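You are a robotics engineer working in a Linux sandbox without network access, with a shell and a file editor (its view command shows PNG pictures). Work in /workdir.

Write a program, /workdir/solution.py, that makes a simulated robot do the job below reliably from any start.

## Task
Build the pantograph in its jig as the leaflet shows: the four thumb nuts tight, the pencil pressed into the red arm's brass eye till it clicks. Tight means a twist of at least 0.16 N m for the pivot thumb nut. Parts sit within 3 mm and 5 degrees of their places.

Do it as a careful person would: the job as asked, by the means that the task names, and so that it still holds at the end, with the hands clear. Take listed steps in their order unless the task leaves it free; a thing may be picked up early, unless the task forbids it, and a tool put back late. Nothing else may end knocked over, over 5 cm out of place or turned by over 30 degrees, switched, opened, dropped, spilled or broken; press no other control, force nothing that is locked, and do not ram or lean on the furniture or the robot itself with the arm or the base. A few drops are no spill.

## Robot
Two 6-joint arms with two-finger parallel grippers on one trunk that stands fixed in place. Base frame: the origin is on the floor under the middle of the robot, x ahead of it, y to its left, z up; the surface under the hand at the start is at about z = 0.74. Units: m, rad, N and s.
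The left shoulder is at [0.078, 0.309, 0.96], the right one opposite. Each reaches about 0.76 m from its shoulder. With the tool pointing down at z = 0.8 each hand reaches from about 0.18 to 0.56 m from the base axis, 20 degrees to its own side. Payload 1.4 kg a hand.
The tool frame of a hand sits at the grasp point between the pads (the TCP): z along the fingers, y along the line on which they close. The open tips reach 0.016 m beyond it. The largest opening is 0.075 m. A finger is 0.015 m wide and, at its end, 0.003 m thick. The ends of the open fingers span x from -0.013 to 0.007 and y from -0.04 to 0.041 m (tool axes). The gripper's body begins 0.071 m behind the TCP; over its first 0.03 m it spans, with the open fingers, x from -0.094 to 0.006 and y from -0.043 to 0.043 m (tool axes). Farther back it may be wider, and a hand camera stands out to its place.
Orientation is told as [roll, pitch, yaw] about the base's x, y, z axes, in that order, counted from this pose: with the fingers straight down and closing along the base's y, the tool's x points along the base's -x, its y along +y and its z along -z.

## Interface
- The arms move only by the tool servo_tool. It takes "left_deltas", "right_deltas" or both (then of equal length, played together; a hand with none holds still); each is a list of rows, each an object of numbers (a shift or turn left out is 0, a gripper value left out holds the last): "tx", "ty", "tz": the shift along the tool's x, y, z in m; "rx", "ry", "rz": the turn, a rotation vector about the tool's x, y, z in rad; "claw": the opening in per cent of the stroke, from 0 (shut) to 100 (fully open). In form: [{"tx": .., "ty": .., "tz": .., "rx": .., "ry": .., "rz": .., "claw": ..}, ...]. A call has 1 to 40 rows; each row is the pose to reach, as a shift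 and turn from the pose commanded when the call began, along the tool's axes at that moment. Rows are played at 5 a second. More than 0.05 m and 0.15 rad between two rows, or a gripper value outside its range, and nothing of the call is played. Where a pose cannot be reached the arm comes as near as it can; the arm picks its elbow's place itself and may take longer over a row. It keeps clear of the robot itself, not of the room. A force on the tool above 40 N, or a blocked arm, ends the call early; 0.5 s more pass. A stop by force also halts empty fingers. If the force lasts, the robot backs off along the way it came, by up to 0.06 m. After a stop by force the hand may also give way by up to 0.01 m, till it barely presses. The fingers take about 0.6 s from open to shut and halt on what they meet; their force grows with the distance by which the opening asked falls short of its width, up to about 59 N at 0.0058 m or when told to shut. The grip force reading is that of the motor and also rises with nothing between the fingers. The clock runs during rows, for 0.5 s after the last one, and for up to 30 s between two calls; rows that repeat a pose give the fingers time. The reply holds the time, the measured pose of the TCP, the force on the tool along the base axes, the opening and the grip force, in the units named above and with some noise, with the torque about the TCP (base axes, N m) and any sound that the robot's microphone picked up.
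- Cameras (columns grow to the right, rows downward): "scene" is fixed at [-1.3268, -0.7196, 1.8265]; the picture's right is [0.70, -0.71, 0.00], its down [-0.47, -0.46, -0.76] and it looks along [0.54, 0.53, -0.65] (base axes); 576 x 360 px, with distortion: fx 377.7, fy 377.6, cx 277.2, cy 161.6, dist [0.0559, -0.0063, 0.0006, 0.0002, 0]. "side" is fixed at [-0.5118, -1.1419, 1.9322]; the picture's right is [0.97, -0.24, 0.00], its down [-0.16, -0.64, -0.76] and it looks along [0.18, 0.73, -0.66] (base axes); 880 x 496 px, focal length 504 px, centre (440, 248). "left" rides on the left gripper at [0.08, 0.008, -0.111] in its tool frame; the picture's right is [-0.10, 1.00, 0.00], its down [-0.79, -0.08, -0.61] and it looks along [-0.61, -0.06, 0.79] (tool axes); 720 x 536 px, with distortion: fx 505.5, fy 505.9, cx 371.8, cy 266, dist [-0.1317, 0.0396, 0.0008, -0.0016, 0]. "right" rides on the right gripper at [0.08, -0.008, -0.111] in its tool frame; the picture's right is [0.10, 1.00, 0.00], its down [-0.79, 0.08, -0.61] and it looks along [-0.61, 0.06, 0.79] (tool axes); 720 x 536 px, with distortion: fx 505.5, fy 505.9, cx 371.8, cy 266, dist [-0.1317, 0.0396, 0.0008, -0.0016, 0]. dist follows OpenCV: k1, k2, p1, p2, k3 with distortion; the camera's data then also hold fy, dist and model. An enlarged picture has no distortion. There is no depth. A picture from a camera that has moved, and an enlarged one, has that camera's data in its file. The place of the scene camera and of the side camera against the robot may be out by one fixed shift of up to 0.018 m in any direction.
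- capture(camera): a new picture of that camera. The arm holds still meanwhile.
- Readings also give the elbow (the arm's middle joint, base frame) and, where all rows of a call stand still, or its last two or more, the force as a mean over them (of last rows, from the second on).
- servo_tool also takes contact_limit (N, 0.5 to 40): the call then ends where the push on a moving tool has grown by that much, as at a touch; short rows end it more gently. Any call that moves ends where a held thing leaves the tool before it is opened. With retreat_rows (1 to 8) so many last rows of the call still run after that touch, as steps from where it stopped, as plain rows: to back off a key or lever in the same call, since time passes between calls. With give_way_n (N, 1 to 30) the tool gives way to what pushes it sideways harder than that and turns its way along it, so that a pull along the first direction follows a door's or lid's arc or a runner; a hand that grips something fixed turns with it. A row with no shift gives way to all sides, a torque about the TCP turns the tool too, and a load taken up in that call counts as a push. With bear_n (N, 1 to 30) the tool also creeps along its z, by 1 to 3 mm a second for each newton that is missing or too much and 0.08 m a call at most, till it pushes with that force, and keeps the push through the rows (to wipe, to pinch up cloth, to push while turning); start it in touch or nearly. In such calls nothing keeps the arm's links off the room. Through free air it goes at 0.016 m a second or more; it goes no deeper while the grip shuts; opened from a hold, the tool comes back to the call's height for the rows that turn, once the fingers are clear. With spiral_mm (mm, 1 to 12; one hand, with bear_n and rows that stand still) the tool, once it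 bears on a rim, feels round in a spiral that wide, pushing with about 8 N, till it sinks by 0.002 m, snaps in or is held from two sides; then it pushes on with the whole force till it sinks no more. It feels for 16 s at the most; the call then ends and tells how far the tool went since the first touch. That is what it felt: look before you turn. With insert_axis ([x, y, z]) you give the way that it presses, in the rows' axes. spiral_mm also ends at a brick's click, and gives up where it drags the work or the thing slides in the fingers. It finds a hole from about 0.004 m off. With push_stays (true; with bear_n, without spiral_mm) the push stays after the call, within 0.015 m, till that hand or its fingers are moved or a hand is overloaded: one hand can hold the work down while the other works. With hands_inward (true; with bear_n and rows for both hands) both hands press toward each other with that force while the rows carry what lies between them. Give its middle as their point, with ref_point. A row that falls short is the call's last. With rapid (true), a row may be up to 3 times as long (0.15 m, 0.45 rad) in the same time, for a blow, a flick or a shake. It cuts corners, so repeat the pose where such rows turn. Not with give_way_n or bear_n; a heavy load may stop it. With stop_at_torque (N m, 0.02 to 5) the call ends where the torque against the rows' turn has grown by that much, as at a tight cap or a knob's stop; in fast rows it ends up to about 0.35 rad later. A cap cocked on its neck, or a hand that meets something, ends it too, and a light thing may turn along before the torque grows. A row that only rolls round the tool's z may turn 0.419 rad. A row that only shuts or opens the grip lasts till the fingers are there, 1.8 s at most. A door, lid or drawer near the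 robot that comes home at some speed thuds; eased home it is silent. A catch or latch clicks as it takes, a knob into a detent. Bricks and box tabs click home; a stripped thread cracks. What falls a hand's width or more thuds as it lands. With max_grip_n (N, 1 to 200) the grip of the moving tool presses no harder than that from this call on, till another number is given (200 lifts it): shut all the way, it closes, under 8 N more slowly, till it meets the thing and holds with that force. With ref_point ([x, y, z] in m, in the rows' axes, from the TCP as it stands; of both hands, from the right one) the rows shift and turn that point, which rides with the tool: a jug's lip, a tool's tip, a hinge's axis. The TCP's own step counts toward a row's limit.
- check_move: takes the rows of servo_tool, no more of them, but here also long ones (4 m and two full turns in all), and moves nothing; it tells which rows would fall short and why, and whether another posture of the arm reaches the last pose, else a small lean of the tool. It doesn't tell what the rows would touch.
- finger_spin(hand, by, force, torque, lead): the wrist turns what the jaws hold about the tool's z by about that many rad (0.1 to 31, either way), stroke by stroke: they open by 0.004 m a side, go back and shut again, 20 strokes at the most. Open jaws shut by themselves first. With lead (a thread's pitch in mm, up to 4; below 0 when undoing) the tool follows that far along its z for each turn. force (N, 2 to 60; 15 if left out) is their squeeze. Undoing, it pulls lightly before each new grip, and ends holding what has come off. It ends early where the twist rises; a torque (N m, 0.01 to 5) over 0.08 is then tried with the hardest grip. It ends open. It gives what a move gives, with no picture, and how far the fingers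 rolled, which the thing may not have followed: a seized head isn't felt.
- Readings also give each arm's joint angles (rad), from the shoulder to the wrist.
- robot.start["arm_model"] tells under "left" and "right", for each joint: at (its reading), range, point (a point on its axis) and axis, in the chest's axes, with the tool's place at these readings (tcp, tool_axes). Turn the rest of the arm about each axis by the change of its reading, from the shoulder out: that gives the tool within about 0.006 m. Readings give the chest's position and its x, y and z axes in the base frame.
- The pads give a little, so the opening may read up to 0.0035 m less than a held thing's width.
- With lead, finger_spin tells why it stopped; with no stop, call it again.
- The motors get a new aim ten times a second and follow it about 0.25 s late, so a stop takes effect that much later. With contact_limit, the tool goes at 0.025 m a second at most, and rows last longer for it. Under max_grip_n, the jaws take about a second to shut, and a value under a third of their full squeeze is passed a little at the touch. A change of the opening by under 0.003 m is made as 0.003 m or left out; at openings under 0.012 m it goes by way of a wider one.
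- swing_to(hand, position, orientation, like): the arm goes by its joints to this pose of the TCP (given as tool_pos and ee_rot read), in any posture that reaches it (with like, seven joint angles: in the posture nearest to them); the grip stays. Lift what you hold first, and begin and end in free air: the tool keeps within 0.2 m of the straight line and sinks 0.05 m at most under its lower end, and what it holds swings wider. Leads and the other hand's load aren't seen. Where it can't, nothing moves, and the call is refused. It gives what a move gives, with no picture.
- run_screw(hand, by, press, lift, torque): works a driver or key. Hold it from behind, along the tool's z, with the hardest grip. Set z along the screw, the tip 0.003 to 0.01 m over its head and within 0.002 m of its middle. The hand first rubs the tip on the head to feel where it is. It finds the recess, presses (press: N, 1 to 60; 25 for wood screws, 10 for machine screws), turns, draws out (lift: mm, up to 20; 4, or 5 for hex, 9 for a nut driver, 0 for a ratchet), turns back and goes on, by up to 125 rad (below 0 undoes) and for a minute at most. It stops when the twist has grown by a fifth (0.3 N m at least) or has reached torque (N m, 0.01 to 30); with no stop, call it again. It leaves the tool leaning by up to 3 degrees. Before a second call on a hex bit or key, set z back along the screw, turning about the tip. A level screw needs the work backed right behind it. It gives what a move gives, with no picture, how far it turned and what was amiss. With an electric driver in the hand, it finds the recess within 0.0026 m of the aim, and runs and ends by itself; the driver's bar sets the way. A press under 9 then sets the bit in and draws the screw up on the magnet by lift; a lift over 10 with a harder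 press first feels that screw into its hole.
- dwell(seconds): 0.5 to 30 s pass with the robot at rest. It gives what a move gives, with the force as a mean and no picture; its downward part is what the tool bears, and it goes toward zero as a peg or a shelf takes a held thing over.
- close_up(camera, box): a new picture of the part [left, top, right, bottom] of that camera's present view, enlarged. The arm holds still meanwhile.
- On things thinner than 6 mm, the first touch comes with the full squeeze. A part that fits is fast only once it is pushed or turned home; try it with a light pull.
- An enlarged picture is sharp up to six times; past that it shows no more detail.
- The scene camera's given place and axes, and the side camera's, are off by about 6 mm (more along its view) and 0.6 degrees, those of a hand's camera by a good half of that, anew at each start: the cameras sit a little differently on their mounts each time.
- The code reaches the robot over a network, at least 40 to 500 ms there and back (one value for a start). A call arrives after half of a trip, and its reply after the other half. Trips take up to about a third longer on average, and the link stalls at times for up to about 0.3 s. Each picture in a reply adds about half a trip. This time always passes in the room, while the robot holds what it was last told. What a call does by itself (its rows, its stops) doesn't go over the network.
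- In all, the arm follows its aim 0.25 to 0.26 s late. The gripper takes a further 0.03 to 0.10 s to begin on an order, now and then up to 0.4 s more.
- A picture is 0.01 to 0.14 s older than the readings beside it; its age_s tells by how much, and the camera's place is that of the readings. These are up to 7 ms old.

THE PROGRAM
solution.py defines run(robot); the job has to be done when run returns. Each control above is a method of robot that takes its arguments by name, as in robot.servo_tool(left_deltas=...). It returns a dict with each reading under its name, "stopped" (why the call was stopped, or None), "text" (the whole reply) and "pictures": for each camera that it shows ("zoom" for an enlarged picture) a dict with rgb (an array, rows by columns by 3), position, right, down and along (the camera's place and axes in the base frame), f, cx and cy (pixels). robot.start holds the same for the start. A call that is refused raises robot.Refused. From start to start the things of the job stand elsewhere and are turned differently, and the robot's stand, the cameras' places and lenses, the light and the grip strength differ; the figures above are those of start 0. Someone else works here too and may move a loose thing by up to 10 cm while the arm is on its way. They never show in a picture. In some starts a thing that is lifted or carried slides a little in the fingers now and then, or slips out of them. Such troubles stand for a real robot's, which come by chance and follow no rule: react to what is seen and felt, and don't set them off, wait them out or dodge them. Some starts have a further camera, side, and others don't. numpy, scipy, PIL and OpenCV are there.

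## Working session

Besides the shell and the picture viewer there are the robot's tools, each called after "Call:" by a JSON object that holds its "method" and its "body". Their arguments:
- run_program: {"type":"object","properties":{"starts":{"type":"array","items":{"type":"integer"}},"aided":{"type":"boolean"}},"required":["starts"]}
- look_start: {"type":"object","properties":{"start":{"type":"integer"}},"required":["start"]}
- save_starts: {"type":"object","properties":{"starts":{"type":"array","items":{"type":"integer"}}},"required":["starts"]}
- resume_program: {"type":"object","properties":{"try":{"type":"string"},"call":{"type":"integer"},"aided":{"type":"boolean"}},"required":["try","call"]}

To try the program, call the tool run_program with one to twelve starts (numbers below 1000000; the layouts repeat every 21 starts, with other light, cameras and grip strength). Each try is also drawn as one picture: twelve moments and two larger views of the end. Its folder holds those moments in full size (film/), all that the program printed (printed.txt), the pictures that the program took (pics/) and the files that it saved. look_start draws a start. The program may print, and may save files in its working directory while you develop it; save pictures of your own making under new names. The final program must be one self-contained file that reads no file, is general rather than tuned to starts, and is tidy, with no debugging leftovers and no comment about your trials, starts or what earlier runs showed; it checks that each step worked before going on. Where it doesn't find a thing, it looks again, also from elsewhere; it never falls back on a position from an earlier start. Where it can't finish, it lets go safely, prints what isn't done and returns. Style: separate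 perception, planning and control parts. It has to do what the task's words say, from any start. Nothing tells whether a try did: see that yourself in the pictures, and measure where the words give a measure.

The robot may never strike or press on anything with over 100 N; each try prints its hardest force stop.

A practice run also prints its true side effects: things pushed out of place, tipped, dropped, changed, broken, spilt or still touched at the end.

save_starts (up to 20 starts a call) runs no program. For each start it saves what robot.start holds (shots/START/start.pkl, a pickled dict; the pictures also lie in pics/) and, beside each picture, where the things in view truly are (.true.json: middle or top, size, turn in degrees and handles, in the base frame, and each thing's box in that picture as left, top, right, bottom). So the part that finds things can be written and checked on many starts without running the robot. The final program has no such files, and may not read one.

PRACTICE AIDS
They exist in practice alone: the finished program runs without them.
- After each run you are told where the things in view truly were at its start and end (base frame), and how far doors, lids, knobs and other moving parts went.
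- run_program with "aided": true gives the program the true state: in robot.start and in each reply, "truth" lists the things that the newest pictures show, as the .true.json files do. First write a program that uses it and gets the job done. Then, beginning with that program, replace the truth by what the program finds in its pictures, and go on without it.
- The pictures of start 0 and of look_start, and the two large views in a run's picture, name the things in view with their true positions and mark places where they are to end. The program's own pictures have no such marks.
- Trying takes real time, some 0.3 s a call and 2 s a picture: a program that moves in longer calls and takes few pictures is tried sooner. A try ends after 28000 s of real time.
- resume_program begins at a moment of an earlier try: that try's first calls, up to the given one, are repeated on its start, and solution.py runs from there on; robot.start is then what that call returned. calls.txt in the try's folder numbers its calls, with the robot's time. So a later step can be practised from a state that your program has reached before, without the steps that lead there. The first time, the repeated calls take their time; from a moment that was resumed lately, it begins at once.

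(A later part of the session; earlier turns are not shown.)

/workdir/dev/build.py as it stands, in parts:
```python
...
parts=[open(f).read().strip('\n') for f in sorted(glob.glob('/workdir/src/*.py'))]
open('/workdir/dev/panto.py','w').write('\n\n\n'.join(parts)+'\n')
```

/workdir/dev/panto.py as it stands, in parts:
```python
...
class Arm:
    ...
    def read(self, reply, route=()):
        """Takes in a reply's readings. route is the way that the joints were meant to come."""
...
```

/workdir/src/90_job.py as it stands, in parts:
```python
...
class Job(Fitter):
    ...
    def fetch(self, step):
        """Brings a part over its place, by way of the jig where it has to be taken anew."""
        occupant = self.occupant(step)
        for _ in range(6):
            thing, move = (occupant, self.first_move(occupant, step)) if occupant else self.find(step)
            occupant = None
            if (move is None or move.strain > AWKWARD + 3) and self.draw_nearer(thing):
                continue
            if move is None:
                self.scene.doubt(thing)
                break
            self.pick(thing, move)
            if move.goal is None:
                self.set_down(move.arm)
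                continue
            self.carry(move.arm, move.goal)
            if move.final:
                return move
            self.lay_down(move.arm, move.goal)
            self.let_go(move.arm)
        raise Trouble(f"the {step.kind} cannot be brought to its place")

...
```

View /workdir/m1.png

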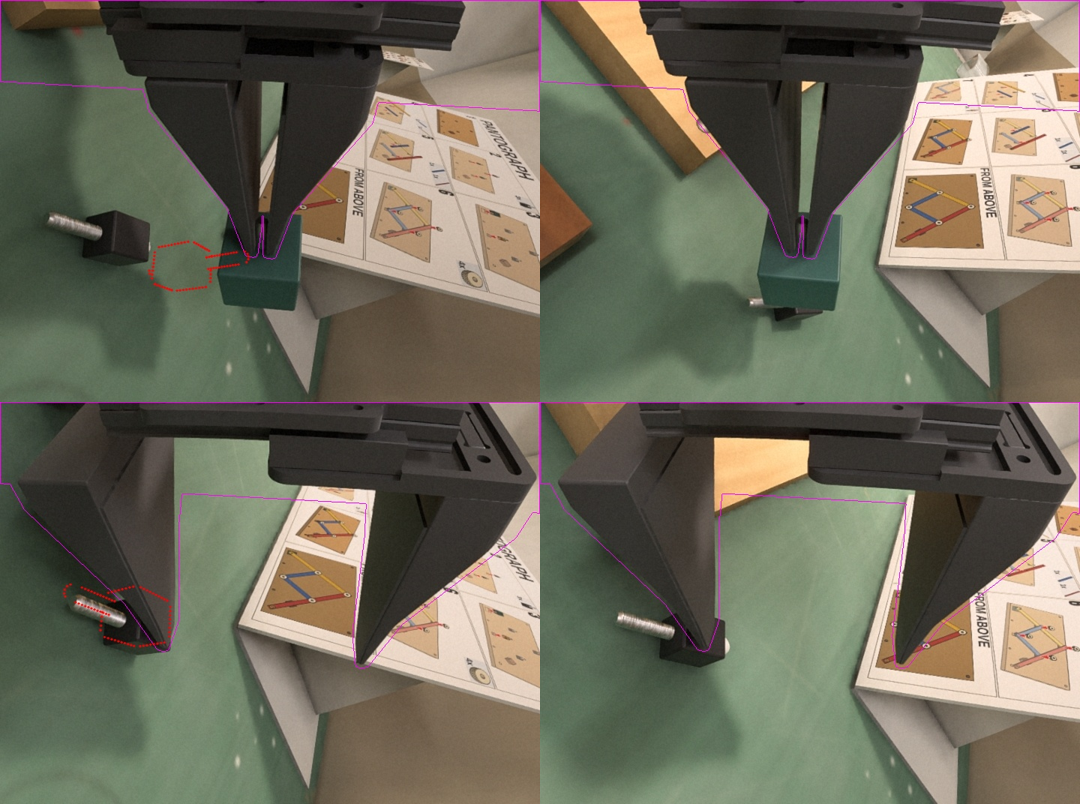

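```bash
cd /workdir; sed -i 's/        for _ in range(6):\n            thing, move/XX/' src/90_job.py; python - <<'E'
import sys; sys.path.insert(0,'/workdir/dev'); from ed import *
sub('90_job.py','''        for _ in range(6):
            thing, move = (occ''','''        for _ in range(9):
            thing, move = (occ''')
E
cat dev/build.py; cat src/10_geometry.py src/15_shapes.py src/30_vision.py
```

```text
import glob
parts=[open(f).read().strip('\n') for f in sorted(glob.glob('/workdir/src/*.py'))]
open('/workdir/dev/panto.py','w').write('\n\n\n'.join(parts)+'\n')
import contextlib
import copy
import functools
import itertools
from collections import Counter, namedtuple

import cv2
import numpy as np
from scipy.spatial import ConvexHull
from scipy.spatial.transform import Rotation

# ----------------------------------------------------------------------------
# Geometry. Poses are 4 x 4 matrices, twists are (shift, turn) in a pose's own axes.
# ----------------------------------------------------------------------------

X, Y, Z = np.eye(3)
DOWN = np.diag([-1.0, 1.0, -1.0])


def unit(v):
    v = np.asarray(v, float)
    return v / (np.linalg.norm(v, axis=-1, keepdims=True) + 1e-12)


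def norm(v):
    return float(np.linalg.norm(v))


def wrap(angle, period=2 * np.pi):
    return (angle + period / 2) % period - period / 2


def rot(vector):
    return cv2.Rodrigues(np.asarray(vector, float))[0]


def rotvec(R):
    return Rotation.from_matrix(R).as_rotvec()


def rx(a):
    c, s = np.cos(a), np.sin(a)
    return np.array([[1, 0, 0], [0, c, -s], [0, s, c]])


def ry(a):
    c, s = np.cos(a), np.sin(a)
    return np.array([[c, 0, s], [0, 1, 0], [-s, 0, c]])


def rz(a):
    c, s = np.cos(a), np.sin(a)
    return np.array([[c, -s, 0], [s, c, 0], [0, 0, 1]])


def pose(t=(0, 0, 0), R=None):
    T = np.eye(4)
    T[:3, 3] = t
    if R is not None:
        T[:3, :3] = R
    return T


def inv(T):
    return pose(-T[:3, :3].T @ T[:3, 3], T[:3, :3].T)


def apply(T, points):
    return np.asarray(points, float) @ T[:3, :3].T + T[:3, 3]


def shifted(T, shift):
    return pose(T[:3, 3] + shift, T[:3, :3])


def turned(T, vector, about):
    """T turned by a rotation vector about a point, both in the outer frame."""
    R = rot(vector)
    return pose(about + R @ (T[:3, 3] - about), R @ T[:3, :3])


def between(start, end, share):
    turn = rotvec(end[:3, :3] @ start[:3, :3].T)
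    return pose(start[:3, 3] + (end - start)[:3, 3] * share, rot(turn * share) @ start[:3, :3])


def from_twist(twist):
    return pose(twist[:3], rot(twist[3:]))


def to_twist(T):
    return np.r_[T[:3, 3], rotvec(T[:3, :3])]


def adjoint(T):
    """Carries twists from T's own axes to the outer frame."""
    R = T[:3, :3]
    return np.block([[R, np.cross(T[:3, 3], R.T).T], [np.zeros((3, 3)), R]])


def spread(shift, turn):
    """Covariance of a twist from its standard deviations."""
    return np.diag(np.r_[np.ones(3) * shift, np.ones(3) * turn] ** 2)


def heading(v):
    return float(np.arctan2(v[1], v[0]))


def level(angle):
    return np.array([np.cos(angle), np.sin(angle), 0.0])


def angle_between(a, b):
    return float(np.arccos(np.clip(unit(a) @ unit(b), -1, 1)))


def box_corners(low, high):
    return np.array(list(itertools.product(*zip(low, high))), float)


class Solid:
    """A convex body, as its corners and its faces: inside, normals @ point < offsets."""

    def __init__(self, corners):
        self.corners = np.array(corners, float)
        planes = np.unique(np.round(ConvexHull(self.corners).equations, 7), axis=0)
        self.normals, self.offsets = planes[:, :3], -planes[:, 3]
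        self.middle = self.corners.mean(0)
        self.radius = np.linalg.norm(self.corners - self.middle, axis=1).max()

    def at(self, T):
        other = object.__new__(Solid)
        other.corners, other.middle, other.radius = apply(T, self.corners), apply(T, self.middle), self.radius
        other.normals = self.normals @ T[:3, :3].T
        other.offsets = self.offsets + other.normals @ T[:3, 3]
        return other

    def distance(self, points):
        """How far points lie outside at least; negative inside."""
        return (points @ self.normals.T - self.offsets).max(-1)

    def hides(self, points, eye, grow=0.0):
        """Whether the body lies between each point and the eye."""
        room = self.offsets + grow - points @ self.normals.T
        rate = (eye - points) @ self.normals.T
        share = room / np.where(abs(rate) < 1e-12, 1e-12, rate)
        enter = np.where(rate <= -1e-12, share, 0).max(-1)
        leave = np.where(rate > -1e-12, share, 1).min(-1)
        return enter < leave
# ----------------------------------------------------------------------------
# Shapes, and the edges that they show to an eye
# ----------------------------------------------------------------------------

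Edges = namedtuple("Edges", "point tangent inward colour")
ANY, DARK, LIGHT = (0, 0, 0), (-1, -1, -1), (1, 1, 1)


def join(parts):
    return Edges(*(np.concatenate(column) for column in zip(*parts)))


def some(edges, keep):
    return Edges(*(column[keep] for column in edges))


def moved(edges, T):
    R = T[:3, :3]
    return Edges(apply(T, edges.point), edges.tangent @ R.T, edges.inward @ R.T, edges.colour)


def line_edges(a, b, inward, count, colour=ANY, trim=0.1):
    """Samples of a straight edge. colour is how the inside differs from the outside, if known."""
    a, b = np.array(a, float), np.array(b, float)
    along = np.linspace(trim, 1 - trim, count)[:, None]
    return Edges(a + (b - a) * along, *(np.tile(unit(v), (count, 1)) for v in (b - a, inward, colour)))


def outline_edges(corners, count, colour=ANY, trim=0.15):
    corners = np.array(corners, float)
    middle = corners.mean(0)
    return join([line_edges(a, b, middle - (a + b) / 2, count, colour, trim)
                 for a, b in zip(corners, np.roll(corners, -1, 0))])


def ring_edges(centre, radius, count, colour=ANY):
    a = (np.arange(count) + 0.5) / count * 2 * np.pi
    out = np.c_[np.cos(a), np.sin(a), 0 * a]
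    return Edges(centre + radius * out, np.cross(Z, out), -out, np.tile(unit(colour), (count, 1)))


def square(centre, side):
    return centre + side / 2 * np.array([[-1, -1, 0], [1, -1, 0], [1, 1, 0], [-1, 1, 0]])


NO_EDGES = line_edges(X, Y, Z, 0)


class Block:
    """A box about the z axis, with rounded edges."""

    def __init__(self, stuff, length, width, bottom, top, colour=ANY, rounding=0.0, creases=False):
        self.stuff = stuff
        self.centre = Z * (bottom + top) / 2
        self.half = np.array([length, width, top - bottom]) / 2
        self.colour, self.rounding, self.creases = colour, rounding, creases
        self.solid = Solid(box_corners(self.centre - self.half, self.centre + self.half))

    def edges(self, eye):
        core, parts = self.half - self.rounding, [NO_EDGES]
        for k, a, b in itertools.product(range(3), (-1, 1), (-1, 1)):
            i, j = (k + 1) % 3, (k + 2) % 3
            axis, first, second = np.eye(3)[k], a * np.eye(3)[i], b * np.eye(3)[j]
            middle = self.centre + (first + second) * core
            facing = [(eye - middle) @ side > self.rounding for side in (first, second)]
            if facing[0] != facing[1]:
                out, colour = unit(np.cross(axis, eye - middle)), self.colour
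                out *= np.sign(out @ (first + second))
            elif facing[0] and self.creases:
                out, colour = unit(first + second), ANY
            else:
                continue
            middle = middle + out * self.rounding
            inward = -out if facing[0] != facing[1] else first - second
            count = int(np.clip(core[k] / 0.001, 3, 30))
            parts.append(line_edges(middle - axis * core[k], middle + axis * core[k], inward, count, colour,
                                    min(0.25, 0.0008 / core[k])))
        return join(parts)


class Round:
    """A cylinder or cone about the z axis. ends tells which of its two rims show as edges."""

    def __init__(self, stuff, bottom, top, lower, upper=None, colour=ANY, ends=(True, True), creases=False):
        self.stuff = stuff
        self.rims = ((bottom, lower), (top, lower if upper is None else upper))
        self.colour, self.ends, self.creases = colour, ends, creases
        self.solid = Solid(np.vstack([ring_edges(Z * z, max(r, 1e-4), 12).point for z, r in self.rims]))

    def edges(self, eye):
        (bottom, lower), (top, upper) = self.rims
        slope = (upper - lower) / (top - bottom)
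        limit = (lower + slope * (eye[2] - bottom)) / max(norm(eye[:2]), 1e-6)
        parts = [NO_EDGES]
        if abs(limit) < 1:
            for side in (-1, 1):
                out = level(heading(eye) + side * np.arccos(limit))
                parts.append(line_edges(Z * bottom + out * lower, Z * top + out * upper, -out,
                                        int(np.clip((top - bottom) / 0.0018, 1, 20)), self.colour, 0.15))
        for (z, radius), sign, shown in zip(self.rims, (-1, 1), self.ends):
            if shown:
                ring = ring_edges(Z * z, radius, int(np.clip(radius / 0.0004, 8, 36)), self.colour)
                wall = -ring.inward @ level(heading(eye)) > limit
                if (eye[2] - z) * sign > 0:
                    parts.append(some(ring, ~wall | self.creases))
                else:
                    parts.append(some(ring._replace(inward=ring.inward * 0.1 - sign * Z), wall))
        return join(parts)


class Mark:
    """A round hole or rim that shows from above or, with a side of -1, from below."""
    solid = None

    def __init__(self, centre, radius, side=1):
        self.centre, self.side = np.array(centre, float), side
        self.ring = ring_edges(self.centre, radius, int(np.clip(radius / 0.0003, 14, 36)))

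    def edges(self, eye):
        return self.ring if self.side * unit(eye - self.centre)[2] > 0.2 else NO_EDGES


def skin(solid, spacing):
    """Points all over a body's surface."""
    points = []
    for triangle in solid.corners[ConvexHull(solid.corners).simplices]:
        count = int(np.linalg.norm(triangle - np.roll(triangle, 1, 0), axis=1).max() / spacing * 1.5) + 1
        points += [np.array([i, j, count - i - j]) @ triangle / count for i in range(count + 1) for j in range(count + 1 - i)]
    points = np.vstack([solid.corners, points])
    first = np.unique(np.round(points / spacing), axis=0, return_index=True)[1]
    return points[np.union1d(first, np.arange(len(solid.corners)))]


class Shape:
    """Pieces that make up a thing. Its true edges may lie off theirs by the roughness."""

    def __init__(self, *pieces, roughness=0.0002):
        self.pieces, self.roughness = pieces, roughness
        self.solids = [piece.solid for piece in pieces if piece.solid]
        self.corners = np.vstack([solid.corners for solid in self.solids])
        self.skin = np.vstack([skin(solid, 0.006) for solid in self.solids])
        self.middle = (self.corners.min(0) + self.corners.max(0)) / 2

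    def fine_skin(self):
        return np.vstack([skin(solid, 0.002) for solid in self.solids])

    def edges(self, eye):
        parts = []
        for piece in self.pieces:
            edges = piece.edges(eye)
            for solid in self.solids:
                if solid is not piece.solid:
                    edges = some(edges, ~solid.hides(edges.point, eye, -0.0002))
            parts.append(edges)
        return join(parts)

    def at(self, T):
        return [solid.at(T) for solid in self.solids]
# ----------------------------------------------------------------------------
# Perception: pictures, and the fitting of edge models to them
# ----------------------------------------------------------------------------

class Fit(namedtuple("Fit", "pose information support count")):
    @property
    def merit(self):
        return self.support * self.count ** 0.5


def reported_pose(data):
    u, _, vt = np.linalg.svd(np.stack([data["right"], data["down"], data["along"]], 1))
    return pose(data["position"], u @ vt)


class Picture:
    """One picture, with its lens, its camera's pose and what hides parts of it."""

    def __init__(self, data, camera):
        self.rgb, self.pose = np.asarray(data["rgb"]), camera
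        self.height, self.width = self.rgb.shape[:2]
        self.f = np.array([data["f"], data.get("fy", data["f"])])
        self.centre = np.array([data["cx"], data["cy"]]) - 0.5
        self.dist = np.array(data.get("dist", np.zeros(5)), float)
        self.smooth = cv2.GaussianBlur(self.rgb.astype(np.float32), (0, 0), 0.8)
        self.hidden = np.zeros((self.height, self.width), np.uint8)
        self.blockers = []

    @property
    def eye(self):
        return self.pose[:3, 3]

    def project(self, points):
        p = (np.asarray(points, float) - self.eye) @ self.pose[:3, :3]
        xy = p[..., :2] / np.maximum(p[..., 2:], 1e-3)
        x, y = xy[..., 0], xy[..., 1]
        r2 = np.minimum(x * x + y * y, 1.5)
        k1, k2, p1, p2, k3 = self.dist
        gain = 1 + r2 * (k1 + r2 * (k2 + r2 * k3))
        near = r2 < 1.5
        bent = np.stack([x * gain + near * (2 * p1 * x * y + p2 * (r2 + 2 * x * x)),
                         y * gain + near * (2 * p2 * x * y + p1 * (r2 + 2 * y * y))], -1)
        return self.centre + self.f * bent

    def rays(self, pixels):
        K = np.array([[self.f[0], 0, self.centre[0]], [0, self.f[1], self.centre[1]], [0, 0, 1]])
        xy = cv2.undistortPointsIter(np.array(pixels, float).reshape(-1, 1, 2), K, self.dist,
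                                     None, None, (3, 30, 1e-8)).reshape(-1, 2)
        return unit(np.c_[xy, np.ones(len(xy))]) @ self.pose[:3, :3].T

    def on_level(self, pixels, z):
        rays = self.rays(pixels)
        return self.eye + rays * ((z - self.eye[2]) / np.minimum(rays[:, 2], -1e-3))[:, None]

    def nearest(self, pixel, point, firmness):
        """What a pixel shows nearest to a point, where a change of height counts firmness times as much."""
        ray = self.rays(pixel)[0]
        weighted = ray * (1, 1, firmness ** 2)
        return self.eye + ray * ((point - self.eye) @ weighted) / (ray @ weighted)

    def scale(self, point):
        """Pixels per metre at a point."""
        return self.f[0] / max((point - self.eye) @ self.pose[:3, 2], 0.02)

    def shows(self, pixels, border=2):
        at = np.round(np.clip(pixels, -9, 9999)).astype(int)
        u, v = at[..., 0], at[..., 1]
        inside = (u >= border) & (v >= border) & (u < self.width - border) & (v < self.height - border)
        return inside & (self.hidden[np.clip(v, 0, self.height - 1), np.clip(u, 0, self.width - 1)] == 0)

    def sees(self, points):
        seen = self.shows(self.project(points))
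        for solid in self.blockers:
            seen &= ~solid.hides(points, self.eye, -0.0003)
        return seen

    def sample(self, image, pixels):
        at = np.asarray(pixels, np.float32).reshape(len(pixels), -1, 2)
        found = cv2.remap(image, at[..., 0], at[..., 1], cv2.INTER_LINEAR, borderMode=cv2.BORDER_REPLICATE)
        return found.reshape(np.shape(pixels)[:-1] + image.shape[2:])

    def colours(self, pixels):
        return self.sample(self.smooth, pixels)

    def paint(self, mask, points, grow=0):
        """Fills the convex outline of some points in a mask."""
        ahead = (points - self.eye) @ self.pose[:3, 2] > 0.005
        if ahead.sum() >= 3:
            outline = cv2.convexHull(np.clip(self.project(points[ahead]), -4000, 4000).astype(np.float32))
            outline = np.round(outline * 4).astype(np.int32)
            cv2.fillConvexPoly(mask, outline, 1, shift=2)
            if grow >= 1:
                cv2.polylines(mask, [outline], True, 1, int(2 * grow), shift=2)
        return mask

    def without(self, solids=(), grow=3, blockers=()):
        """A copy in which the outlines of some solids are hidden, and all that lies behind the blockers."""
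        other = copy.copy(self)
        other.hidden, other.blockers = self.hidden.copy(), self.blockers + list(blockers)
        for solid in solids:
            other.paint(other.hidden, solid.corners, grow)
        return other


def seek_edges(picture, edges, T, reach):
    """Looks across each model edge for the picture's edge, up to reach pixels away."""
    edges = some(edges, picture.sees(apply(T, edges.point)))
    placed = moved(edges, T)
    at = picture.project(placed.point)
    along = unit(picture.project(placed.point + placed.tangent * 1e-4) - at)
    normal = np.c_[-along[:, 1], along[:, 0]]
    inward = picture.project(placed.point + placed.inward * 1e-4) - at
    normal *= np.where((normal * inward).sum(1) < 0, -1, 1)[:, None]
    keep = picture.shows(at + 2 * normal) & picture.shows(at - 2 * normal)
    if not keep.any():
        return np.zeros((0, 3)), np.zeros((0, 2)), np.zeros((0, 2)), np.zeros(0)
    at, normal, along, colour = at[keep], normal[keep], along[keep], edges.colour[keep]
    steps = np.arange(-reach - 2, reach + 2.01, 0.5)
    track = at[:, None] + normal[:, None] * steps[:, None]
    values = sum(picture.colours(track + k * along[:, None]) for k in (-1, 0, 1)) / 3
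    slope = np.gradient(values, 0.5, axis=1) / np.sqrt(values.mean(2, keepdims=True) + 10)
    strength = np.where(colour.any(1)[:, None], np.einsum("nsc,nc->ns", slope, colour), np.linalg.norm(slope, axis=2))
    strength *= picture.shows(track, 0)
    peak = np.zeros(strength.shape, bool)
    peak[:, 2:-2] = (strength[:, 2:-2] >= strength[:, 1:-3]) & (strength[:, 2:-2] > strength[:, 3:-1])
    merit = np.sqrt(np.maximum(strength, 0)) * peak * np.exp(-0.6 * (steps / reach) ** 2)
    best, rows = merit.argmax(1), np.arange(len(at))
    top = strength[rows, best] * peak[rows, best]
    mass = np.maximum(strength - 0.6 * top[:, None], 0) * (abs(steps - steps[best, None]) <= 1.5)
    offset = (mass * steps).sum(1) / (mass.sum(1) + 1e-9)
    return edges.point[keep], at + normal * offset[:, None], normal, np.clip((top - 0.15) / 0.35, 0, 1)


def balanced_share(met, normals):
    """The share of edge points that are met. Those of a rare direction count more, as they alone fix a slide."""
    rarity = (normals @ np.linalg.inv(normals.T @ normals + 5 * np.eye(2)) * normals).sum(1)
    return float(np.average(met, weights=rarity))


def fit_edges(views, T, covariance, reaches, prior=None, noise=0.5, swell=0.0001):
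    """Fits one pose to views: pairs of a picture and a model that maps the eye to its visible edges.

    All edges may seem to lie too far in or out together, by about swell.
    """
    prior = T if prior is None else prior
    stiffness = np.linalg.inv(covariance)
    for reach in reaches:
        found = [seek_edges(picture, model(apply(inv(T), picture.eye)), T, reach) for picture, model in views]
        count = sum(len(f[0]) for f in found)
        if count < 6:
            return Fit(prior, np.zeros((6, 6)), 0.0, count)
        for tolerance in (0.6, 0.35, 0.25):
            rows, misses, weights, swellings = [], [], [], []
            for (picture, _), (points, pixels, normal, weight) in zip(views, found):
                at = picture.project(apply(T, points) + np.vstack([0 * X, T[:3, :3].T * 1e-5])[:, None])
                slope = ((at[1:] - at[0]) * normal).sum(2).T / 1e-5
                rows.append(np.c_[slope, np.cross(points, slope)])
                misses.append(((pixels - at[0]) * normal).sum(1))
                weights.append(weight)
                swellings.append(np.linalg.norm(slope, axis=1) * swell)
            J, miss, weight, swelling = map(np.concatenate, (rows, misses, weights, swellings))
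            limit = max(reach * tolerance, 0.5)
            trust = weight / (1 + (miss / limit) ** 2) ** 2 / max(noise, reach / 4) ** 2
            shared = trust * swelling
            weighted = J.T * trust - np.outer(J.T @ shared, shared) / (1 + shared @ swelling)
            information = weighted @ J
            step = np.linalg.solve(information + stiffness, weighted @ miss - stiffness @ to_twist(inv(prior) @ T))
            T = T @ from_twist(step)
    met = (weight > 0.3) & (abs(miss - J @ step) < max(1.0, reach / 2.2))
    return Fit(T, information, balanced_share(met, np.vstack([normal for _, _, normal, _ in found])), count)


def best_fit(fits):
    return max(fits, key=lambda fit: fit.merit)


def narrowing(first, last=2):
    """Search reaches from first down to last pixels."""
    last = float(np.clip(last, 2, 20))
    first = float(np.clip(first, last, 50))
    return [int(round(r)) for r in np.geomspace(first, last, 2 + int(np.log(first / last) / 0.45))]
```

```bash
cd /workdir; cat src/35_jig.py src/40_parts.py
```

```text
WOOD = (1, 0.3, 0)


def jig_edges(taken=()):
    parts = [line_edges(a, b, BOARD.mean(0) - (a + b) / 2, int(norm(b - a) / 0.009), WOOD, 0.02)
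             for a, b in zip(BOARD, np.roll(BOARD, -1, 0))]
    parts += [outline_edges(square(SEAT[s], 0.0184), 6, DARK) for s in POST_SEATS if s not in taken]
    parts += [ring_edges(screw, 0.005, 12, DARK) for screw in SCREWS]
    parts.append(ring_edges(SEAT["pencil"], 0.0058, 14, DARK))
    if "anchor" not in taken:
        parts.append(outline_edges(square(SEAT["anchor"], 0.0325), 8, DARK))
    return join(parts)


def dark_spots(picture):
    """Pixels of small dark spots that lie in light wood."""
    red = picture.smooth[..., 0]
    around = cv2.morphologyEx(red, cv2.MORPH_CLOSE, np.ones((45, 45), np.uint8))
    count, labels, stats, centres = cv2.connectedComponentsWithStats((red < 0.76 * around).astype(np.uint8))
    spots = []
    for (_, _, w, h, area), centre in zip(stats[1:], centres[1:]):
        place = picture.on_level(centre, TABLE + JIG_THICKNESS)[0]
        size = area / picture.scale(place) ** 2
        if not 1.5e-5 < size < 1.5e-3 or max(w, h) > 3.5 * min(w, h):
            continue
        a = np.arange(16) * np.pi / 8
        ring = picture.colours(centre + (0.8 * np.array([w, h]) + 3) * np.c_[np.cos(a), np.sin(a)])
        wood = (ring[:, 0] > 1.15 * ring[:, 2]) & (ring[:, 1] > 0.68 * ring[:, 0]) & (ring[:, 0] > ring[:, 1])
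        if wood.mean() > 0.55:
            spots.append(centre)
    return np.array(spots).reshape(-1, 2)


def detect_jig(picture):
    """Finds the jig without a guess: its pose as this picture's camera pose has it, or None."""
    spots = dark_spots(picture)
    if len(spots) < 3:
        return None
    marks = np.vstack([list(SEAT.values()), SCREWS])
    seen = picture.on_level(spots, TABLE + JIG_THICKNESS) @ [1, 1j, 0]
    known = marks @ [1, 1j, 0]
    guesses = {}
    for i, j in itertools.combinations(range(len(seen)), 2):
        for k, m in itertools.permutations(range(len(known)), 2):
            turn = (seen[j] - seen[i]) / (known[m] - known[k])
            if abs(abs(turn) - 1) > 0.22 or abs(np.angle(turn)) > 0.9:
                continue
            gaps = abs(seen[:, None] - (seen[i] + (known - known[k]) * turn))
            pairs = tuple((int(s), n) for n, s in enumerate(gaps.argmin(0)) if gaps[s, n] < 0.018)
            if len(pairs) >= 3:
                origin = seen[i] - known[k] * turn
                guesses[pairs] = pose((origin.real, origin.imag, TABLE + JIG_THICKNESS), rz(np.angle(turn)))
    edges, best = jig_edges(), None
    for pairs in sorted(guesses, key=len, reverse=True)[:10]:
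        T, (s, n) = guesses[pairs], np.array(pairs).T
        for _ in range(4):
            at = picture.project(apply(T, marks[n]))
            J = np.stack([(picture.project(apply(T @ from_twist(d * 1e-5), marks[n])) - at).ravel() / 1e-5
                          for d in np.eye(6)], 1)
            miss = spots[s] - at
            trust = np.repeat(1 / (9 + 0.2 * (miss ** 2).sum(1)), 2)
            stiffness = np.linalg.inv(spread(0.04, 0.06))
            T = T @ from_twist(np.linalg.solve(J.T @ (J * trust[:, None]) + stiffness, J.T @ (trust * miss.ravel())
                                               - stiffness @ to_twist(inv(guesses[pairs]) @ T)))
        fit = fit_edges([(picture, lambda eye: edges)], T, spread(0.03, 0.08), (12, 8, 5, 3, 2))
        if fit.support > 0.6 and fit.count > 60 and (best is None or fit.support > best.support):
            best = fit
        if best and best.support > 0.85:
            break
    return best


# ----------------------------------------------------------------------------
# Perception: finding loose things by their colours and outlines
# ----------------------------------------------------------------------------

# Limits on the logarithms of a pixel's light, red, blue (each over green) and cyan (blue over red),
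# all against the table's. A material may have several sets of limits.
MATERIALS = {
    "black": ({"light": (-9, -0.25), "red": (0.09, 0.38), "blue": (-0.05, 0.4)},
              {"light": (-9, -0.62), "red": (0.01, 0.54), "blue": (-0.22, 0.4), "cyan": (-9, 0.08)}),
    "white": ({"light": (-0.4, 9), "red": (0.1, 0.37), "blue": (-0.04, 0.4)},),
    "steel": ({"light": (-0.6, 9), "red": (0.08, 0.38), "blue": (-0.05, 0.4)},),
    "teal": ({"light": (-9, 0.3), "cyan": (0.075, 0.7), "red": (-0.7, 0.05), "blue": (-0.06, 0.28)},
             {"light": (-0.5, 0.45), "cyan": (-0.03, 0.7), "red": (-0.1, 0.13), "blue": (0.07, 0.25)}),
    "blue": ({"red": (-0.9, 0.12), "blue": (0.28, 9)},),
    "red": ({"red": (0.6, 9), "blue": (-0.09, 0.4)},),
    "yellow": ({"light": (0, 9), "red": (0.08, 0.5), "blue": (-9, -0.24)},),
    "gold": ({"red": (0.1, 1.0), "blue": (-9, -0.45)}, {"red": (0.08, 0.42), "blue": (-9, -0.27)}),
    "brown": ({"light": (-9, 0.2), "red": (0.47, 0.85), "blue": (-0.55, -0.08)},),
    "wood": ({"light": (-0.4, 9), "red": (0.15, 0.52), "blue": (-0.27, -0.04)},),
    "table": ({"light": (-0.7, 9), "red": (-0.08, 0.09), "blue": (-0.14, 0.09), "cyan": (-0.2, 0.1)},),
}
USUAL_TABLE = np.array([115, 148, 125])
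Finding = namedtuple("Finding", "kind pose score")
Match = namedtuple("Match", "gain cover pose")


def table_colour(picture):
    colours = picture.smooth[::4, ::4][picture.hidden[::4, ::4] == 0]
    red, green, blue = colours.T
    table = colours[(green > 1.1 * red) & (green > 1.02 * blue) & (blue > 0.85 * red) & (green > 50)]
    return np.median(table, 0) if len(table) > 600 else None


class Materials(dict):
    """For each material, how well each pixel fits it: from 0 to 1, and 0 where hidden."""

    def __init__(self, picture, table):
        red, green, blue = np.log((picture.smooth + 4) / (table + 4)).astype(np.float32).transpose(2, 0, 1)
        glare = np.clip((picture.smooth[..., 1] - 215) / 40, 0, 1)
        self.channels = {"light": green, "red": red - green, "blue": (blue - green) * (1 + 0.7 * glare), "cyan": blue - red}
        self.visible = (picture.hidden == 0).astype(np.float32)

    def __missing__(self, stuff):
        fits = [np.minimum.reduce([np.minimum(self.channels[name] - low, high - self.channels[name])
                                   / (0.25 if name == "light" else 0.06) for name, (low, high) in limits.items()])
                for limits in MATERIALS[stuff]]
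        self[stuff] = np.clip(0.5 + np.maximum.reduce(fits), 0, 1) * self.visible
        return self[stuff]


def window(image, low, high):
    """A part of an image, with zeros beyond its border."""
    return cv2.warpAffine(image, np.array([[1.0, 0, -low[0]], [0, 1, -low[1]]]), tuple(map(int, high - low)),
                          flags=cv2.INTER_NEAREST)


def match_outline(picture, materials, shape, T, reach=0, firmness=100):
    """How well a shape covers its materials, at the best shift within reach pixels, and its pose there."""
    pieces = [(piece.stuff, piece.solid.at(T)) for piece in shape.pieces if piece.solid]
    middle = pieces[0][1].middle
    rim = int(np.clip(0.004 * picture.scale(middle), 3, 14))
    at = np.clip(picture.project(apply(T, shape.corners)), -300, 1000)
    low, high = at.min(0).astype(int) - rim - 1, at.max(0).astype(int) + rim + 2
    labels = np.zeros((high - low)[::-1], np.uint8)
    stuffs = list(dict.fromkeys(stuff for stuff, _ in pieces))
    for stuff, solid in sorted(pieces, key=lambda piece: -norm(piece[1].middle - picture.eye)):
        outline = cv2.convexHull(((picture.project(solid.corners) - low) * 4).round().astype(np.int32))
        cv2.fillConvexPoly(labels, outline, 1 + stuffs.index(stuff), shift=2)
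    gain = 0
    ground = np.maximum(*(window(materials[stuff], low - reach, high + reach) for stuff in ("table", "wood")))
    for label, stuff in enumerate(stuffs, 1):
        inside = (labels == label).astype(np.float32)
        around = cv2.dilate(inside, np.ones((2 * rim + 1, 2 * rim + 1), np.uint8)) * (labels == 0)
        image = window(materials[stuff], low - reach, high + reach)
        gain += (cv2.matchTemplate(image, inside - 0.4 * around, cv2.TM_CCORR)
                 - 0.5 * cv2.matchTemplate(ground * (1 - image), inside, cv2.TM_CCORR))
    _, best, _, place = cv2.minMaxLoc(gain)
    point = picture.nearest(picture.project(middle) + place - reach, middle, firmness)
    return Match(best, best / (1 + np.count_nonzero(labels)), shifted(T, point - middle))


def surrounded(picture, materials, centre, radius, stuff):
    """The share of a material on a visible circle of pixels."""
    pixels = centre + radius * ring_edges(0, 1, 48).point[:, :2]
    shown = picture.shows(pixels)
    return picture.sample(materials[stuff], pixels)[shown].sum() / max(shown.sum(), 20)


@functools.cache
def resting_poses(kind, astray):
    """The ways in which a thing may rest on a floor at z = 0, with its main piece over the origin."""
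    steps = np.arange(24) * np.pi / 12
    turns = [rz(a) for a in steps[:{"thumb nut": 1, "pencil": 0, "post holder": 12}.get(kind, 6)]]
    tilts = {"pivot post": (1.57, 1.05), "tracer post": (1.57, 1.05), "anchor block": (1.57,), "pencil": (1.75, 1.35)}
    turns += [rz(a) @ ry(tilt) for a in steps for tilt in tilts.get(kind, ())]
    if kind == "thumb nut" and astray:
        turns += [ry(np.pi)] + [rz(a) @ ry(1.57) for a in steps]
    shape = SHAPES[kind]
    return [pose(-R @ shape.solids[0].middle * (1, 1, 0) - Z * (shape.corners @ R[2]).min(), R) for R in turns]


def in_own_axes(T, shift, turn, about):
    """The covariance of T's twist, from deviations in the base's axes at one of its points."""
    carry = adjoint(inv(T) @ pose(apply(T, about)))
    return carry @ spread(shift, turn) @ carry.T


def refine(picture, shape, T, reach, tilt, shift=0.01, rise=0.0004):
    covariance = in_own_axes(T, (shift, shift, rise), (tilt, tilt, 0.2), shape.solids[0].middle)
    return fit_edges([(picture, shape.edges)], T, covariance, narrowing(reach, 3 * shape.roughness * picture.scale(T[:3, 3])))


def blobs(mask, thinnest=3):
    mask = cv2.morphologyEx(mask.astype(np.uint8), cv2.MORPH_OPEN, np.ones((thinnest, thinnest), np.uint8))
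    count, labels, stats, centres = cv2.connectedComponentsWithStats(mask)
    return [(labels == k, stats[k], centres[k]) for k in np.argsort(-stats[:, 4])[:40] if k and stats[k, 4] > 40]


def rate(picture, materials, kind, fit):
    """How much a fitted pose explains, and how far it can be believed."""
    shape = SHAPES[kind]
    shown = picture.shows(picture.project(apply(fit.pose, shape.corners))).mean()
    rare = 0.3 < fit.pose[2, 2] < 0.9 or (kind == "anchor block" and fit.pose[2, 2] < 0.9)
    match = match_outline(picture, materials, shape, fit.pose, 1)
    return (match.gain * (0.5 + fit.support) * (0.85 if rare else 1),
            Finding(kind, fit.pose, min(0.5 * (match.cover + fit.support * shown), 0.25 + fit.support)))


def best_pose(picture, materials, kind, rests, pixel, floor, reach):
    """Tries the ways of resting for a thing whose main piece shows near a pixel."""
    shape, matches = SHAPES[kind], []
    for rest in rests:
        point = picture.on_level(pixel, floor + apply(rest, shape.solids[0].middle)[2])[0]
        matches.append(match_outline(picture, materials, shape, shifted(rest, (*point[:2], floor)), reach))
    matches.sort(key=lambda match: -match.gain)
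    if matches[0].cover < 0.3:
        return None
    tried = matches[:2]
    for upright in (1, 0, -1):
        tried += [m for m in matches[2:] if abs(m.pose[2, 2] - upright) < 0.3 and m.gain > 0.75 * matches[0].gain][:1]
    scale = picture.scale(matches[0].pose[:3, 3])
    fits = [refine(picture, shape, m.pose, max(3, 0.0025 * scale), 0.02 if abs(m.pose[2, 2]) > 0.9 else 0.08) for m in tried]
    return max((rate(picture, materials, kind, fit) for fit in fits), key=lambda rated: rated[0])[1]


def find_compact(picture, materials, kind, floor_at, known, astray):
    """Finds things of a kind that is about as long as wide. floor_at maps a pixel to the floor under it."""
    shape, found, seeds = SHAPES[kind], [], []
    main = shape.solids[0]
    explained = np.zeros_like(picture.hidden)
    for solid in known:
        picture.paint(explained, solid.corners, 2)
    for thinnest in (3, 3, *(int(picture.f[0] / parts) | 1 for parts in (75, 46))):
        mask = (materials[shape.pieces[0].stuff] > 0.5) & (explained == 0)
        for _, (_, _, width, height, area), centre in blobs(mask, thinnest):
            floor, ground = floor_at(centre)
            size = picture.scale(picture.on_level(centre, floor)[0]) * main.radius
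            if not 0.4 < area / size ** 2 < 9 or max(width, height) > 8 * size:
                continue
            ground = "brown" if kind == "pencil in stand" else ground
            if ground is None or surrounded(picture, materials, centre, max(width, height) / 2 + 0.3 * size, ground) < 0.2:
                continue
            if any(norm(centre - seed) < 0.25 * size for seed in seeds):
                continue
            seeds.append(centre)
            reach = int(max(0.5 * size, max(width, height) / 2 - 0.5 * size))
            finding = best_pose(picture, materials, kind, resting_poses(kind, astray), centre, floor, reach)
            if finding and finding.score > (0.62 if kind == "thumb nut" else 0.55):
                found.append(finding)
                picture.paint(explained, apply(finding.pose, shape.corners), 3)
    return found


def refit_compact(picture, materials, shape, T):
    """Fits a thing near where it is known. In a level view that fits poorly, it may be nearer or farther."""
    middle = apply(T, shape.solids[0].middle)
    scale, sight = picture.scale(middle), unit(middle - picture.eye)
    matched = match_outline(picture, materials, shape, T, int(0.012 * scale), firmness=2).pose
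    near = best_fit(refine(picture, shape, guess, 0.002 * scale, 0.04, 0.003, 0.002) for guess in (matched, T))
    if near.support > 0.6 or sight[2] < -0.65:
        return near
    far = best_fit(refine(picture, shape, shifted(matched, sight * farther), 0.002 * scale, 0.04, 0.003, 0.002)
                   for farther in (-0.016, -0.008, 0.008, 0.016, 0.024))
    return far if far.support > 0.72 else near


def guess_bar(picture, stuff, pixels, half, top):
    """The pose of a level arm with its top at a given height that covers some pixels, and the share of it that shows."""
    points = picture.on_level(pixels, top - 0.001)
    middle = np.median(points, 0)
    for _ in range(3):
        _, sizes, axes = np.linalg.svd(points - points.mean(0), full_matrices=False)
        aside = abs((points - middle) @ axes[1])
        points, middle = points[aside <= max(0.013, np.median(aside))], points.mean(0)
    length, width = sizes[:2] / np.sqrt(len(points))
    if length < 0.014 or not 0.003 < width < 0.009:
        return None
    axis = -axes[0] * np.sign(axes[0, 0])
    along = np.arange(-0.35, 0.35, 0.002)
    track = picture.project(middle + axis * along[:, None, None] + axes[1] * np.array([-0.0055, 0.0055])[:, None])
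    dazzled = picture.colours(track).max((1, 2)) > 245
    profile = np.maximum(2 * picture.sample(stuff, track).max(1), dazzled) - 1
    profile *= picture.shows(track).all(1)
    apart = abs(along - along[:, None])
    score = (np.where(apart < half, 1, -1.0 * (apart < half + 0.02)) * profile).sum(1)
    best = score.argmax()
    if (score > score[best] - 1.5).sum() > 8 or score[best] < 22:
        return None
    T = pose((middle + axis * along[best]) * (1, 1, 0) + Z * (top - ARM_THICKNESS), rz(heading(axis)))
    return T, score[best] * 0.001 / half


def refine_bar(picture, shape, T, reach, rise, slope):
    covariance = in_own_axes(T, (0.01, 0.01, rise), (0, 0, 0.2), shape.middle) + spread(0, (0.006 + 0.3 * slope, slope, 0))
    scale = picture.scale(T[:3, 3])
    return fit_edges([(picture, shape.edges)], T, covariance, narrowing(reach * scale, 3 * shape.roughness * scale))


def refit_bar(picture, shape, T, astray):
    """Fits an arm near where it is known. One that has gone astray may lie higher or lower, and slope."""
    if not astray:
        return refine_bar(picture, shape, T, 0.005, 0.002, 0.01)
    sight = unit(apply(T, shape.middle) - picture.eye)
    return best_fit(refine_bar(picture, shape, shifted(T, sight * farther), 0.005, 0.004, 0.06)
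                    for farther in (0, -0.008, 0.008, -0.016, 0.016))


def find_bars(picture, materials, kind, floor_under, astray):
    """Finds the arms of a kind. They lie on their rest; one that has gone astray may lie at any height and slope."""
    shape, found = SHAPES[kind], []
    stuff, half = materials[shape.pieces[0].stuff] * (picture.hidden == 0), shape.pieces[0].half[0]
    ways = [(REST_TOP, 0.0004, 0.01)] + [(TABLE + height, 0.004, 0.1) for height in np.arange(6 * astray) * 0.01]
    for mask, _, _ in blobs(stuff > 0.5)[:4]:
        options = []
        for bottom, rise, slope in ways:
            guess = guess_bar(picture, stuff, np.argwhere(mask)[::7, ::-1], half, bottom + ARM_THICKNESS)
            if guess is None:
                continue
            fit = refine_bar(picture, shape, guess[0], 0.003, rise, slope)
            underside = apply(fit.pose, np.outer((-0.8, 0, 0.8), X * half))
            if fit.support - slope > 0.6 and all(point[2] > floor_under(point) - 0.003 for point in underside):
                options.append((fit.support - slope, fit, guess[1]))
        if options:
            _, fit, share = max(options, key=lambda option: option[0])
            T = fit.pose
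            if kind == "pencil arm":
                ends = picture.project(apply(T, [[(x, y, ARM_THICKNESS) for y in (-0.006, 0.006)] for x in (PITCH, -PITCH)]))
                red = (2 * picture.sample(stuff, ends).mean(1) - 1) * picture.shows(ends).all(1)
                T = T @ pose(R=rz(np.pi * (red[0] > red[1] + 0.5)))
            found.append(Finding(kind, T, fit.support * min(1.0, 0.5 + 0.6 * share)))
    return found
```

```bash
cd /workdir; python dev/build.py; cat > dev/lint.py <<'E'
import ast,re,collections,sys
src=open('/workdir/dev/panto.py').read(); tree=ast.parse(src)
uses=collections.Counter()
for n in ast.walk(tree):
    if isinstance(n,ast.Name) and isinstance(n.ctx,ast.Load): uses[n.id]+=1
    if isinstance(n,ast.Attribute) and isinstance(n.ctx,ast.Load): uses[n.attr]+=1
defs=set()
for n in ast.walk(tree):
    if isinstance(n,(ast.FunctionDef,ast.ClassDef)): defs.add(n.name)
    if isinstance(n,ast.Attribute) and isinstance(n.ctx,ast.Store): defs.add(n.attr)
    if isinstance(n,(ast.Import,ast.ImportFrom)): defs|={a.asname or a.name for a in n.names}
for n in tree.body:
    for m in ast.walk(n) if isinstance(n,ast.Assign) else ():
        if isinstance(m,ast.Name) and isinstance(m.ctx,ast.Store): defs.add(m.id)
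print('unused',sorted(d for d in defs if not uses[d] and not d.startswith('__')))
for f in ast.walk(tree):
    if isinstance(f,ast.FunctionDef):
        st={m.id for m in ast.walk(f) if isinstance(m,ast.Name) and isinstance(m.ctx,ast.Store)}|{a.arg for a in f.args.args}
        ld={m.id for m in ast.walk(f) if isinstance(m,ast.Name) and isinstance(m.ctx,ast.Load)}
        if st-ld-{'_','self'}: print(f.name,'unused locals',st-ld-{'_','self'})
L=src.split('\n'); print(len(L),'lines; >120:',sum(len(l)>120 for l in L),'>125:',sum(len(l)>125 for l in L),'>130:',sum(len(l)>130 for l in L))
if len(sys.argv)>1:
    for i,l in enumerate(L,1):
        if len(l)>int(sys.argv[1]): print(i,len(l),l)
E
python dev/lint.py 120
```

```text
unused ['LIGHT', 'angle_between', 'observe']
dark_spots unused locals {'count', 'labels'}
blobs unused locals {'count'}
2901 lines; >120: 56 >125: 19 >130: 3
280 126         points += [np.array([i, j, count - i - j]) @ triangle / count for i in range(count + 1) for j in range(count + 1 - i)]
350 127     """An arm with holes at the given pitches from its middle, and perhaps the two rims of an eye. A dark one looks smaller."""
365 121                          Round("steel", 0, 0.008, 0.0001, 0.0042, ends=(False, False)), *stud(STUD_TOP, 0.0012, 0.0018)),
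366 124     "anchor block": Shape(Block("teal", 0.032, 0.032, 0, SHOULDER, ANY, 0.0008, creases=True), *stud(0.046, 0.002, 0.0016)),
400 132     [Step(seat, kind, pose(SEAT[seat] + Z * SEATED), ()) for seat, kind in (("anchor", "anchor block"), ("tracer", "tracer post"))],
443 122         tip, knee, bend, root = (np.array([(7.25, 1.57, 12.8), (7.3, 6.8, -16.4), (7.5, 7.2, -16.4), (7.55, 23.3, -54.9)])
464 122         for R, link in zip((rz(s * q[0]), ry(q[1]), ry(q[2]), ry(q[3]), rx(s * (q[4] - np.pi / 2)), rz(s * q[5])), LINKS):
814 124         self.channels = {"light": green, "red": red - green, "blue": (blue - green) * (1 + 0.7 * glare), "cyan": blue - red}
884 126     return fit_edges([(picture, shape.edges)], T, covariance, narrowing(reach, 3 * shape.roughness * picture.scale(T[:3, 3])))
916 125     fits = [refine(picture, shape, m.pose, max(3, 0.0025 * scale), 0.02 if abs(m.pose[2, 2]) > 0.9 else 0.08) for m in tried]
935 123             if ground is None or surrounded(picture, materials, centre, max(width, height) / 2 + 0.3 * size, ground) < 0.2:
962 121     """The pose of a level arm with its top at a given height that covers some pixels, and the share of it that shows."""
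988 123     covariance = in_own_axes(T, (0.01, 0.01, rise), (0, 0, 0.2), shape.middle) + spread(0, (0.006 + 0.3 * slope, slope, 0))
1021 125                 ends = picture.project(apply(T, [[(x, y, ARM_THICKNESS) for y in (-0.006, 0.006)] for x in (PITCH, -PITCH)]))
1237 126                  for finding in find_bars(picture.without(known[1:]), materials, kind, self.floor_under, kind in self.astray)]
1239 123         for kind in ("post holder", "pencil in stand", "anchor block", "tracer post", "pivot post", "thumb nut", "pencil"):
1251 121             if thing is not arm.held and not any(map(thing.matches, found)) and self.has_gone(thing, picture, materials):
1329 141         ways = ((0, 0, 0, 0), (0.003, 0, 0.12, 0), (0.006, 0, 0.3, 0), (0.008, 0.004, 0, 0), (0.008, 0.003, 0, 0.4), (0.008, 0.003, 0, -0.4))
1330 130         for (rise, shift, tilt, yaw), out in itertools.product(ways, ring_edges(0, 1, 8).point @ rz(np.pi / 8) @ place[:3, :3].T):
1335 127         cover = max(match_outline(picture, self.materials(arm, picture), peg.shape, fit.pose, 2).cover for picture in pictures)
1362 124     """Fits the held thing's pose in the tool's frame. It can slide and swing between the pads, and a round one can roll."""
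1374 130         return fit_edges([(picture, shape.edges)], guess, covariance, narrowing(0.004 * scale, 3 * shape.roughness * scale), hold)
1381 123     far = max((fit_from(slide, swing, 0.004, 0.2) for slide in np.linspace(-0.01, 0.01, 5) for swing in swings), key=merit)
1382 124     fit = far if merit(far) > 1.1 * near.merit and far.support > min(0.78, near.support + 0.22) and far.count > 18 else near
1406 121     tips, roots = (np.vstack([(points + Y * opening / 2) * (1, side, 1) for side in (-1, 1)]) for points in FINGER_SKINS)
1421 124         self.height = np.maximum(self.height, TABLE + np.minimum(cv2.distanceTransform(paper, cv2.DIST_L2, 3) * 0.006, 0.3))
1448 127             tip_room, body_room = (self.over(np.einsum("nab,pb->npa", batch[:, :3, :3], points) + batch[:, None, :3, 3]).min(1)
1471 128     ends = [a + (b - a) * p / (p - q) for a, b, p, q in zip(TIP_OUTLINE, np.roll(TIP_OUTLINE, 1, 0), height, np.roll(height, 1))
1509 124     """Grasps on a lying post's stud, slid along it till the fingers are well clear of the block, unless that is too far."""
1527 127                 *grasps_at(Z * 0.025, 0.032, 0.005, False, tips=LYING), *grasps_at(Z * 0.017, 0.032, 0.005, False, tips=LYING)]
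1534 123         offsets = {-0.028: 0, -0.04: 0.4, 0.02: 4} if kind == "link arm" else {0.03: 0, 0.042: 0.2, -0.098: 2.5, -0.035: 4}
1587 125     cost = 0.8 * lean ** 2 + 0.15 * q[:, 5] ** 2 + 2 * np.clip(1 - room / 0.12, 0, 1) + np.clip(1.2 - q[:, 2], 0, 1) ** 2 * 2
1647 127             steady = len(along) and min(along.max(), -along.min()) > 0.035 and floor < TABLE + SHOULDER + ARM_THICKNESS + 0.002
1695 123     costs = hand_costs(arm, terrain, np.array(poses) @ inv(arm.hold), arm.grasp.width + FINGER_ROOM) if poses else [np.inf]
1703 124     for arm, yaw, lean, spin in itertools.product(arms, np.linspace(-0.9, 0.9, 13), np.radians([20, 35, *range(44, 72, 3)]),
1719 130             costs = hand_costs(arm, terrain, tools[chosen], width + FINGER_ROOM) + 6 / leeway[chosen] + 3 * abs(spin) + 20 * width
1734 124     for arm, yaw, lean, spin in itertools.product(arms, np.linspace(-0.3, 0.3, 7), np.radians(np.arange(30, 88, 3)), LYING):
1761 122     """The tool's pose after a step of a drag, or None. The hand keeps facing outward, and gets steeper as it comes in."""
1765 125     tools = np.array([shifted(turned(tool, level(outward + np.pi / 2) * steeper, tip), step) for steeper in (0, 0.03, 0.06)])
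1791 126     return Drag(press, routes[np.argmin(np.minimum(holding + 20 * np.array(lengths), 30 * distance + 2 * np.array(lengths)))])
1853 126     tools = np.array([pose(point - R @ (mount[:3, 3] + sight * (distance + farther)), R) for farther in steps for R in turns])
2226 121         self.survey(self.arms, STOCK, lambda: all(len(self.scene.loose(kind)) >= count for kind, count in STOCK.items()))
2229 122         """Searches a thing's neighbourhood from close by, from the side on which it is to be taken. Tells what it saw."""
2317 124         """Draws a thing nearer with a fingertip or a rake on its top. An upright one is only brushed, as it will topple."""
2350 121         arm.run(route + route[-1:] * 4, forces=np.outer([0] * len(route) + [0.3, 0.7, 1, 1], -Z * force), point=plan.tip)
2430 131             arm.work([(None, -Z * 3, 2), (shifted(over, toward * 0.004), toward * 4 - Z * 2.5, 4), (None, toward * 4 - Z * 2.5, 2),
2431 121                       (shifted(seat, Z * (depth - 0.006)), toward * 2 - Z * 3, 7), (seat, -Z * 5, 3)], low, drop + 0.001)
2512 122             arm.run(way_in + [route(rise + k)[0] for k in (0.004, 0.002, 0)], NUT_OPENING, fingers_first=True, rapid=True)
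2621 124         fallen = [thing for thing in found() if self.failures[step.name] and norm((thing.middle - goal[:3, 3])[:2]) < 0.035]
2649 126         """Drags a far thing in with a fingertip or, where that would barely reach it, with a rake. Tells whether it could."""
2692 122                 if thing.kind not in PEGS or fit.support > 0.8 or any(abs(off[2] - height) < 0.003 for height in heights):
2712 122         {"pencil": self.fit_pencil, "thumb nut": self.fit_nut, "joint": self.bed_down}.get(step.kind, self.fit_part)(step)
2735 121             over = abs(apply(inv(bar.pose) @ self.scene.jig, SEAT[step.name])[:2]) < bar.shape.pieces[0].half[:2] + 0.016
2789 122         """A push on the eye levers the frame up, so the left hand leans on the left joint while the right one is busy."""
2829 130         self.seek(kinds_like(thing.kind), thing.middle * (1, 1, 0) + Z * TABLE, lambda: len(self.scene.loose(thing.kind)) > count)
2845 123         near = thing.kind == step.kind and norm(apply(self.scene.jig @ step.place - thing.pose, thing.shape.middle)) < 0.06
```

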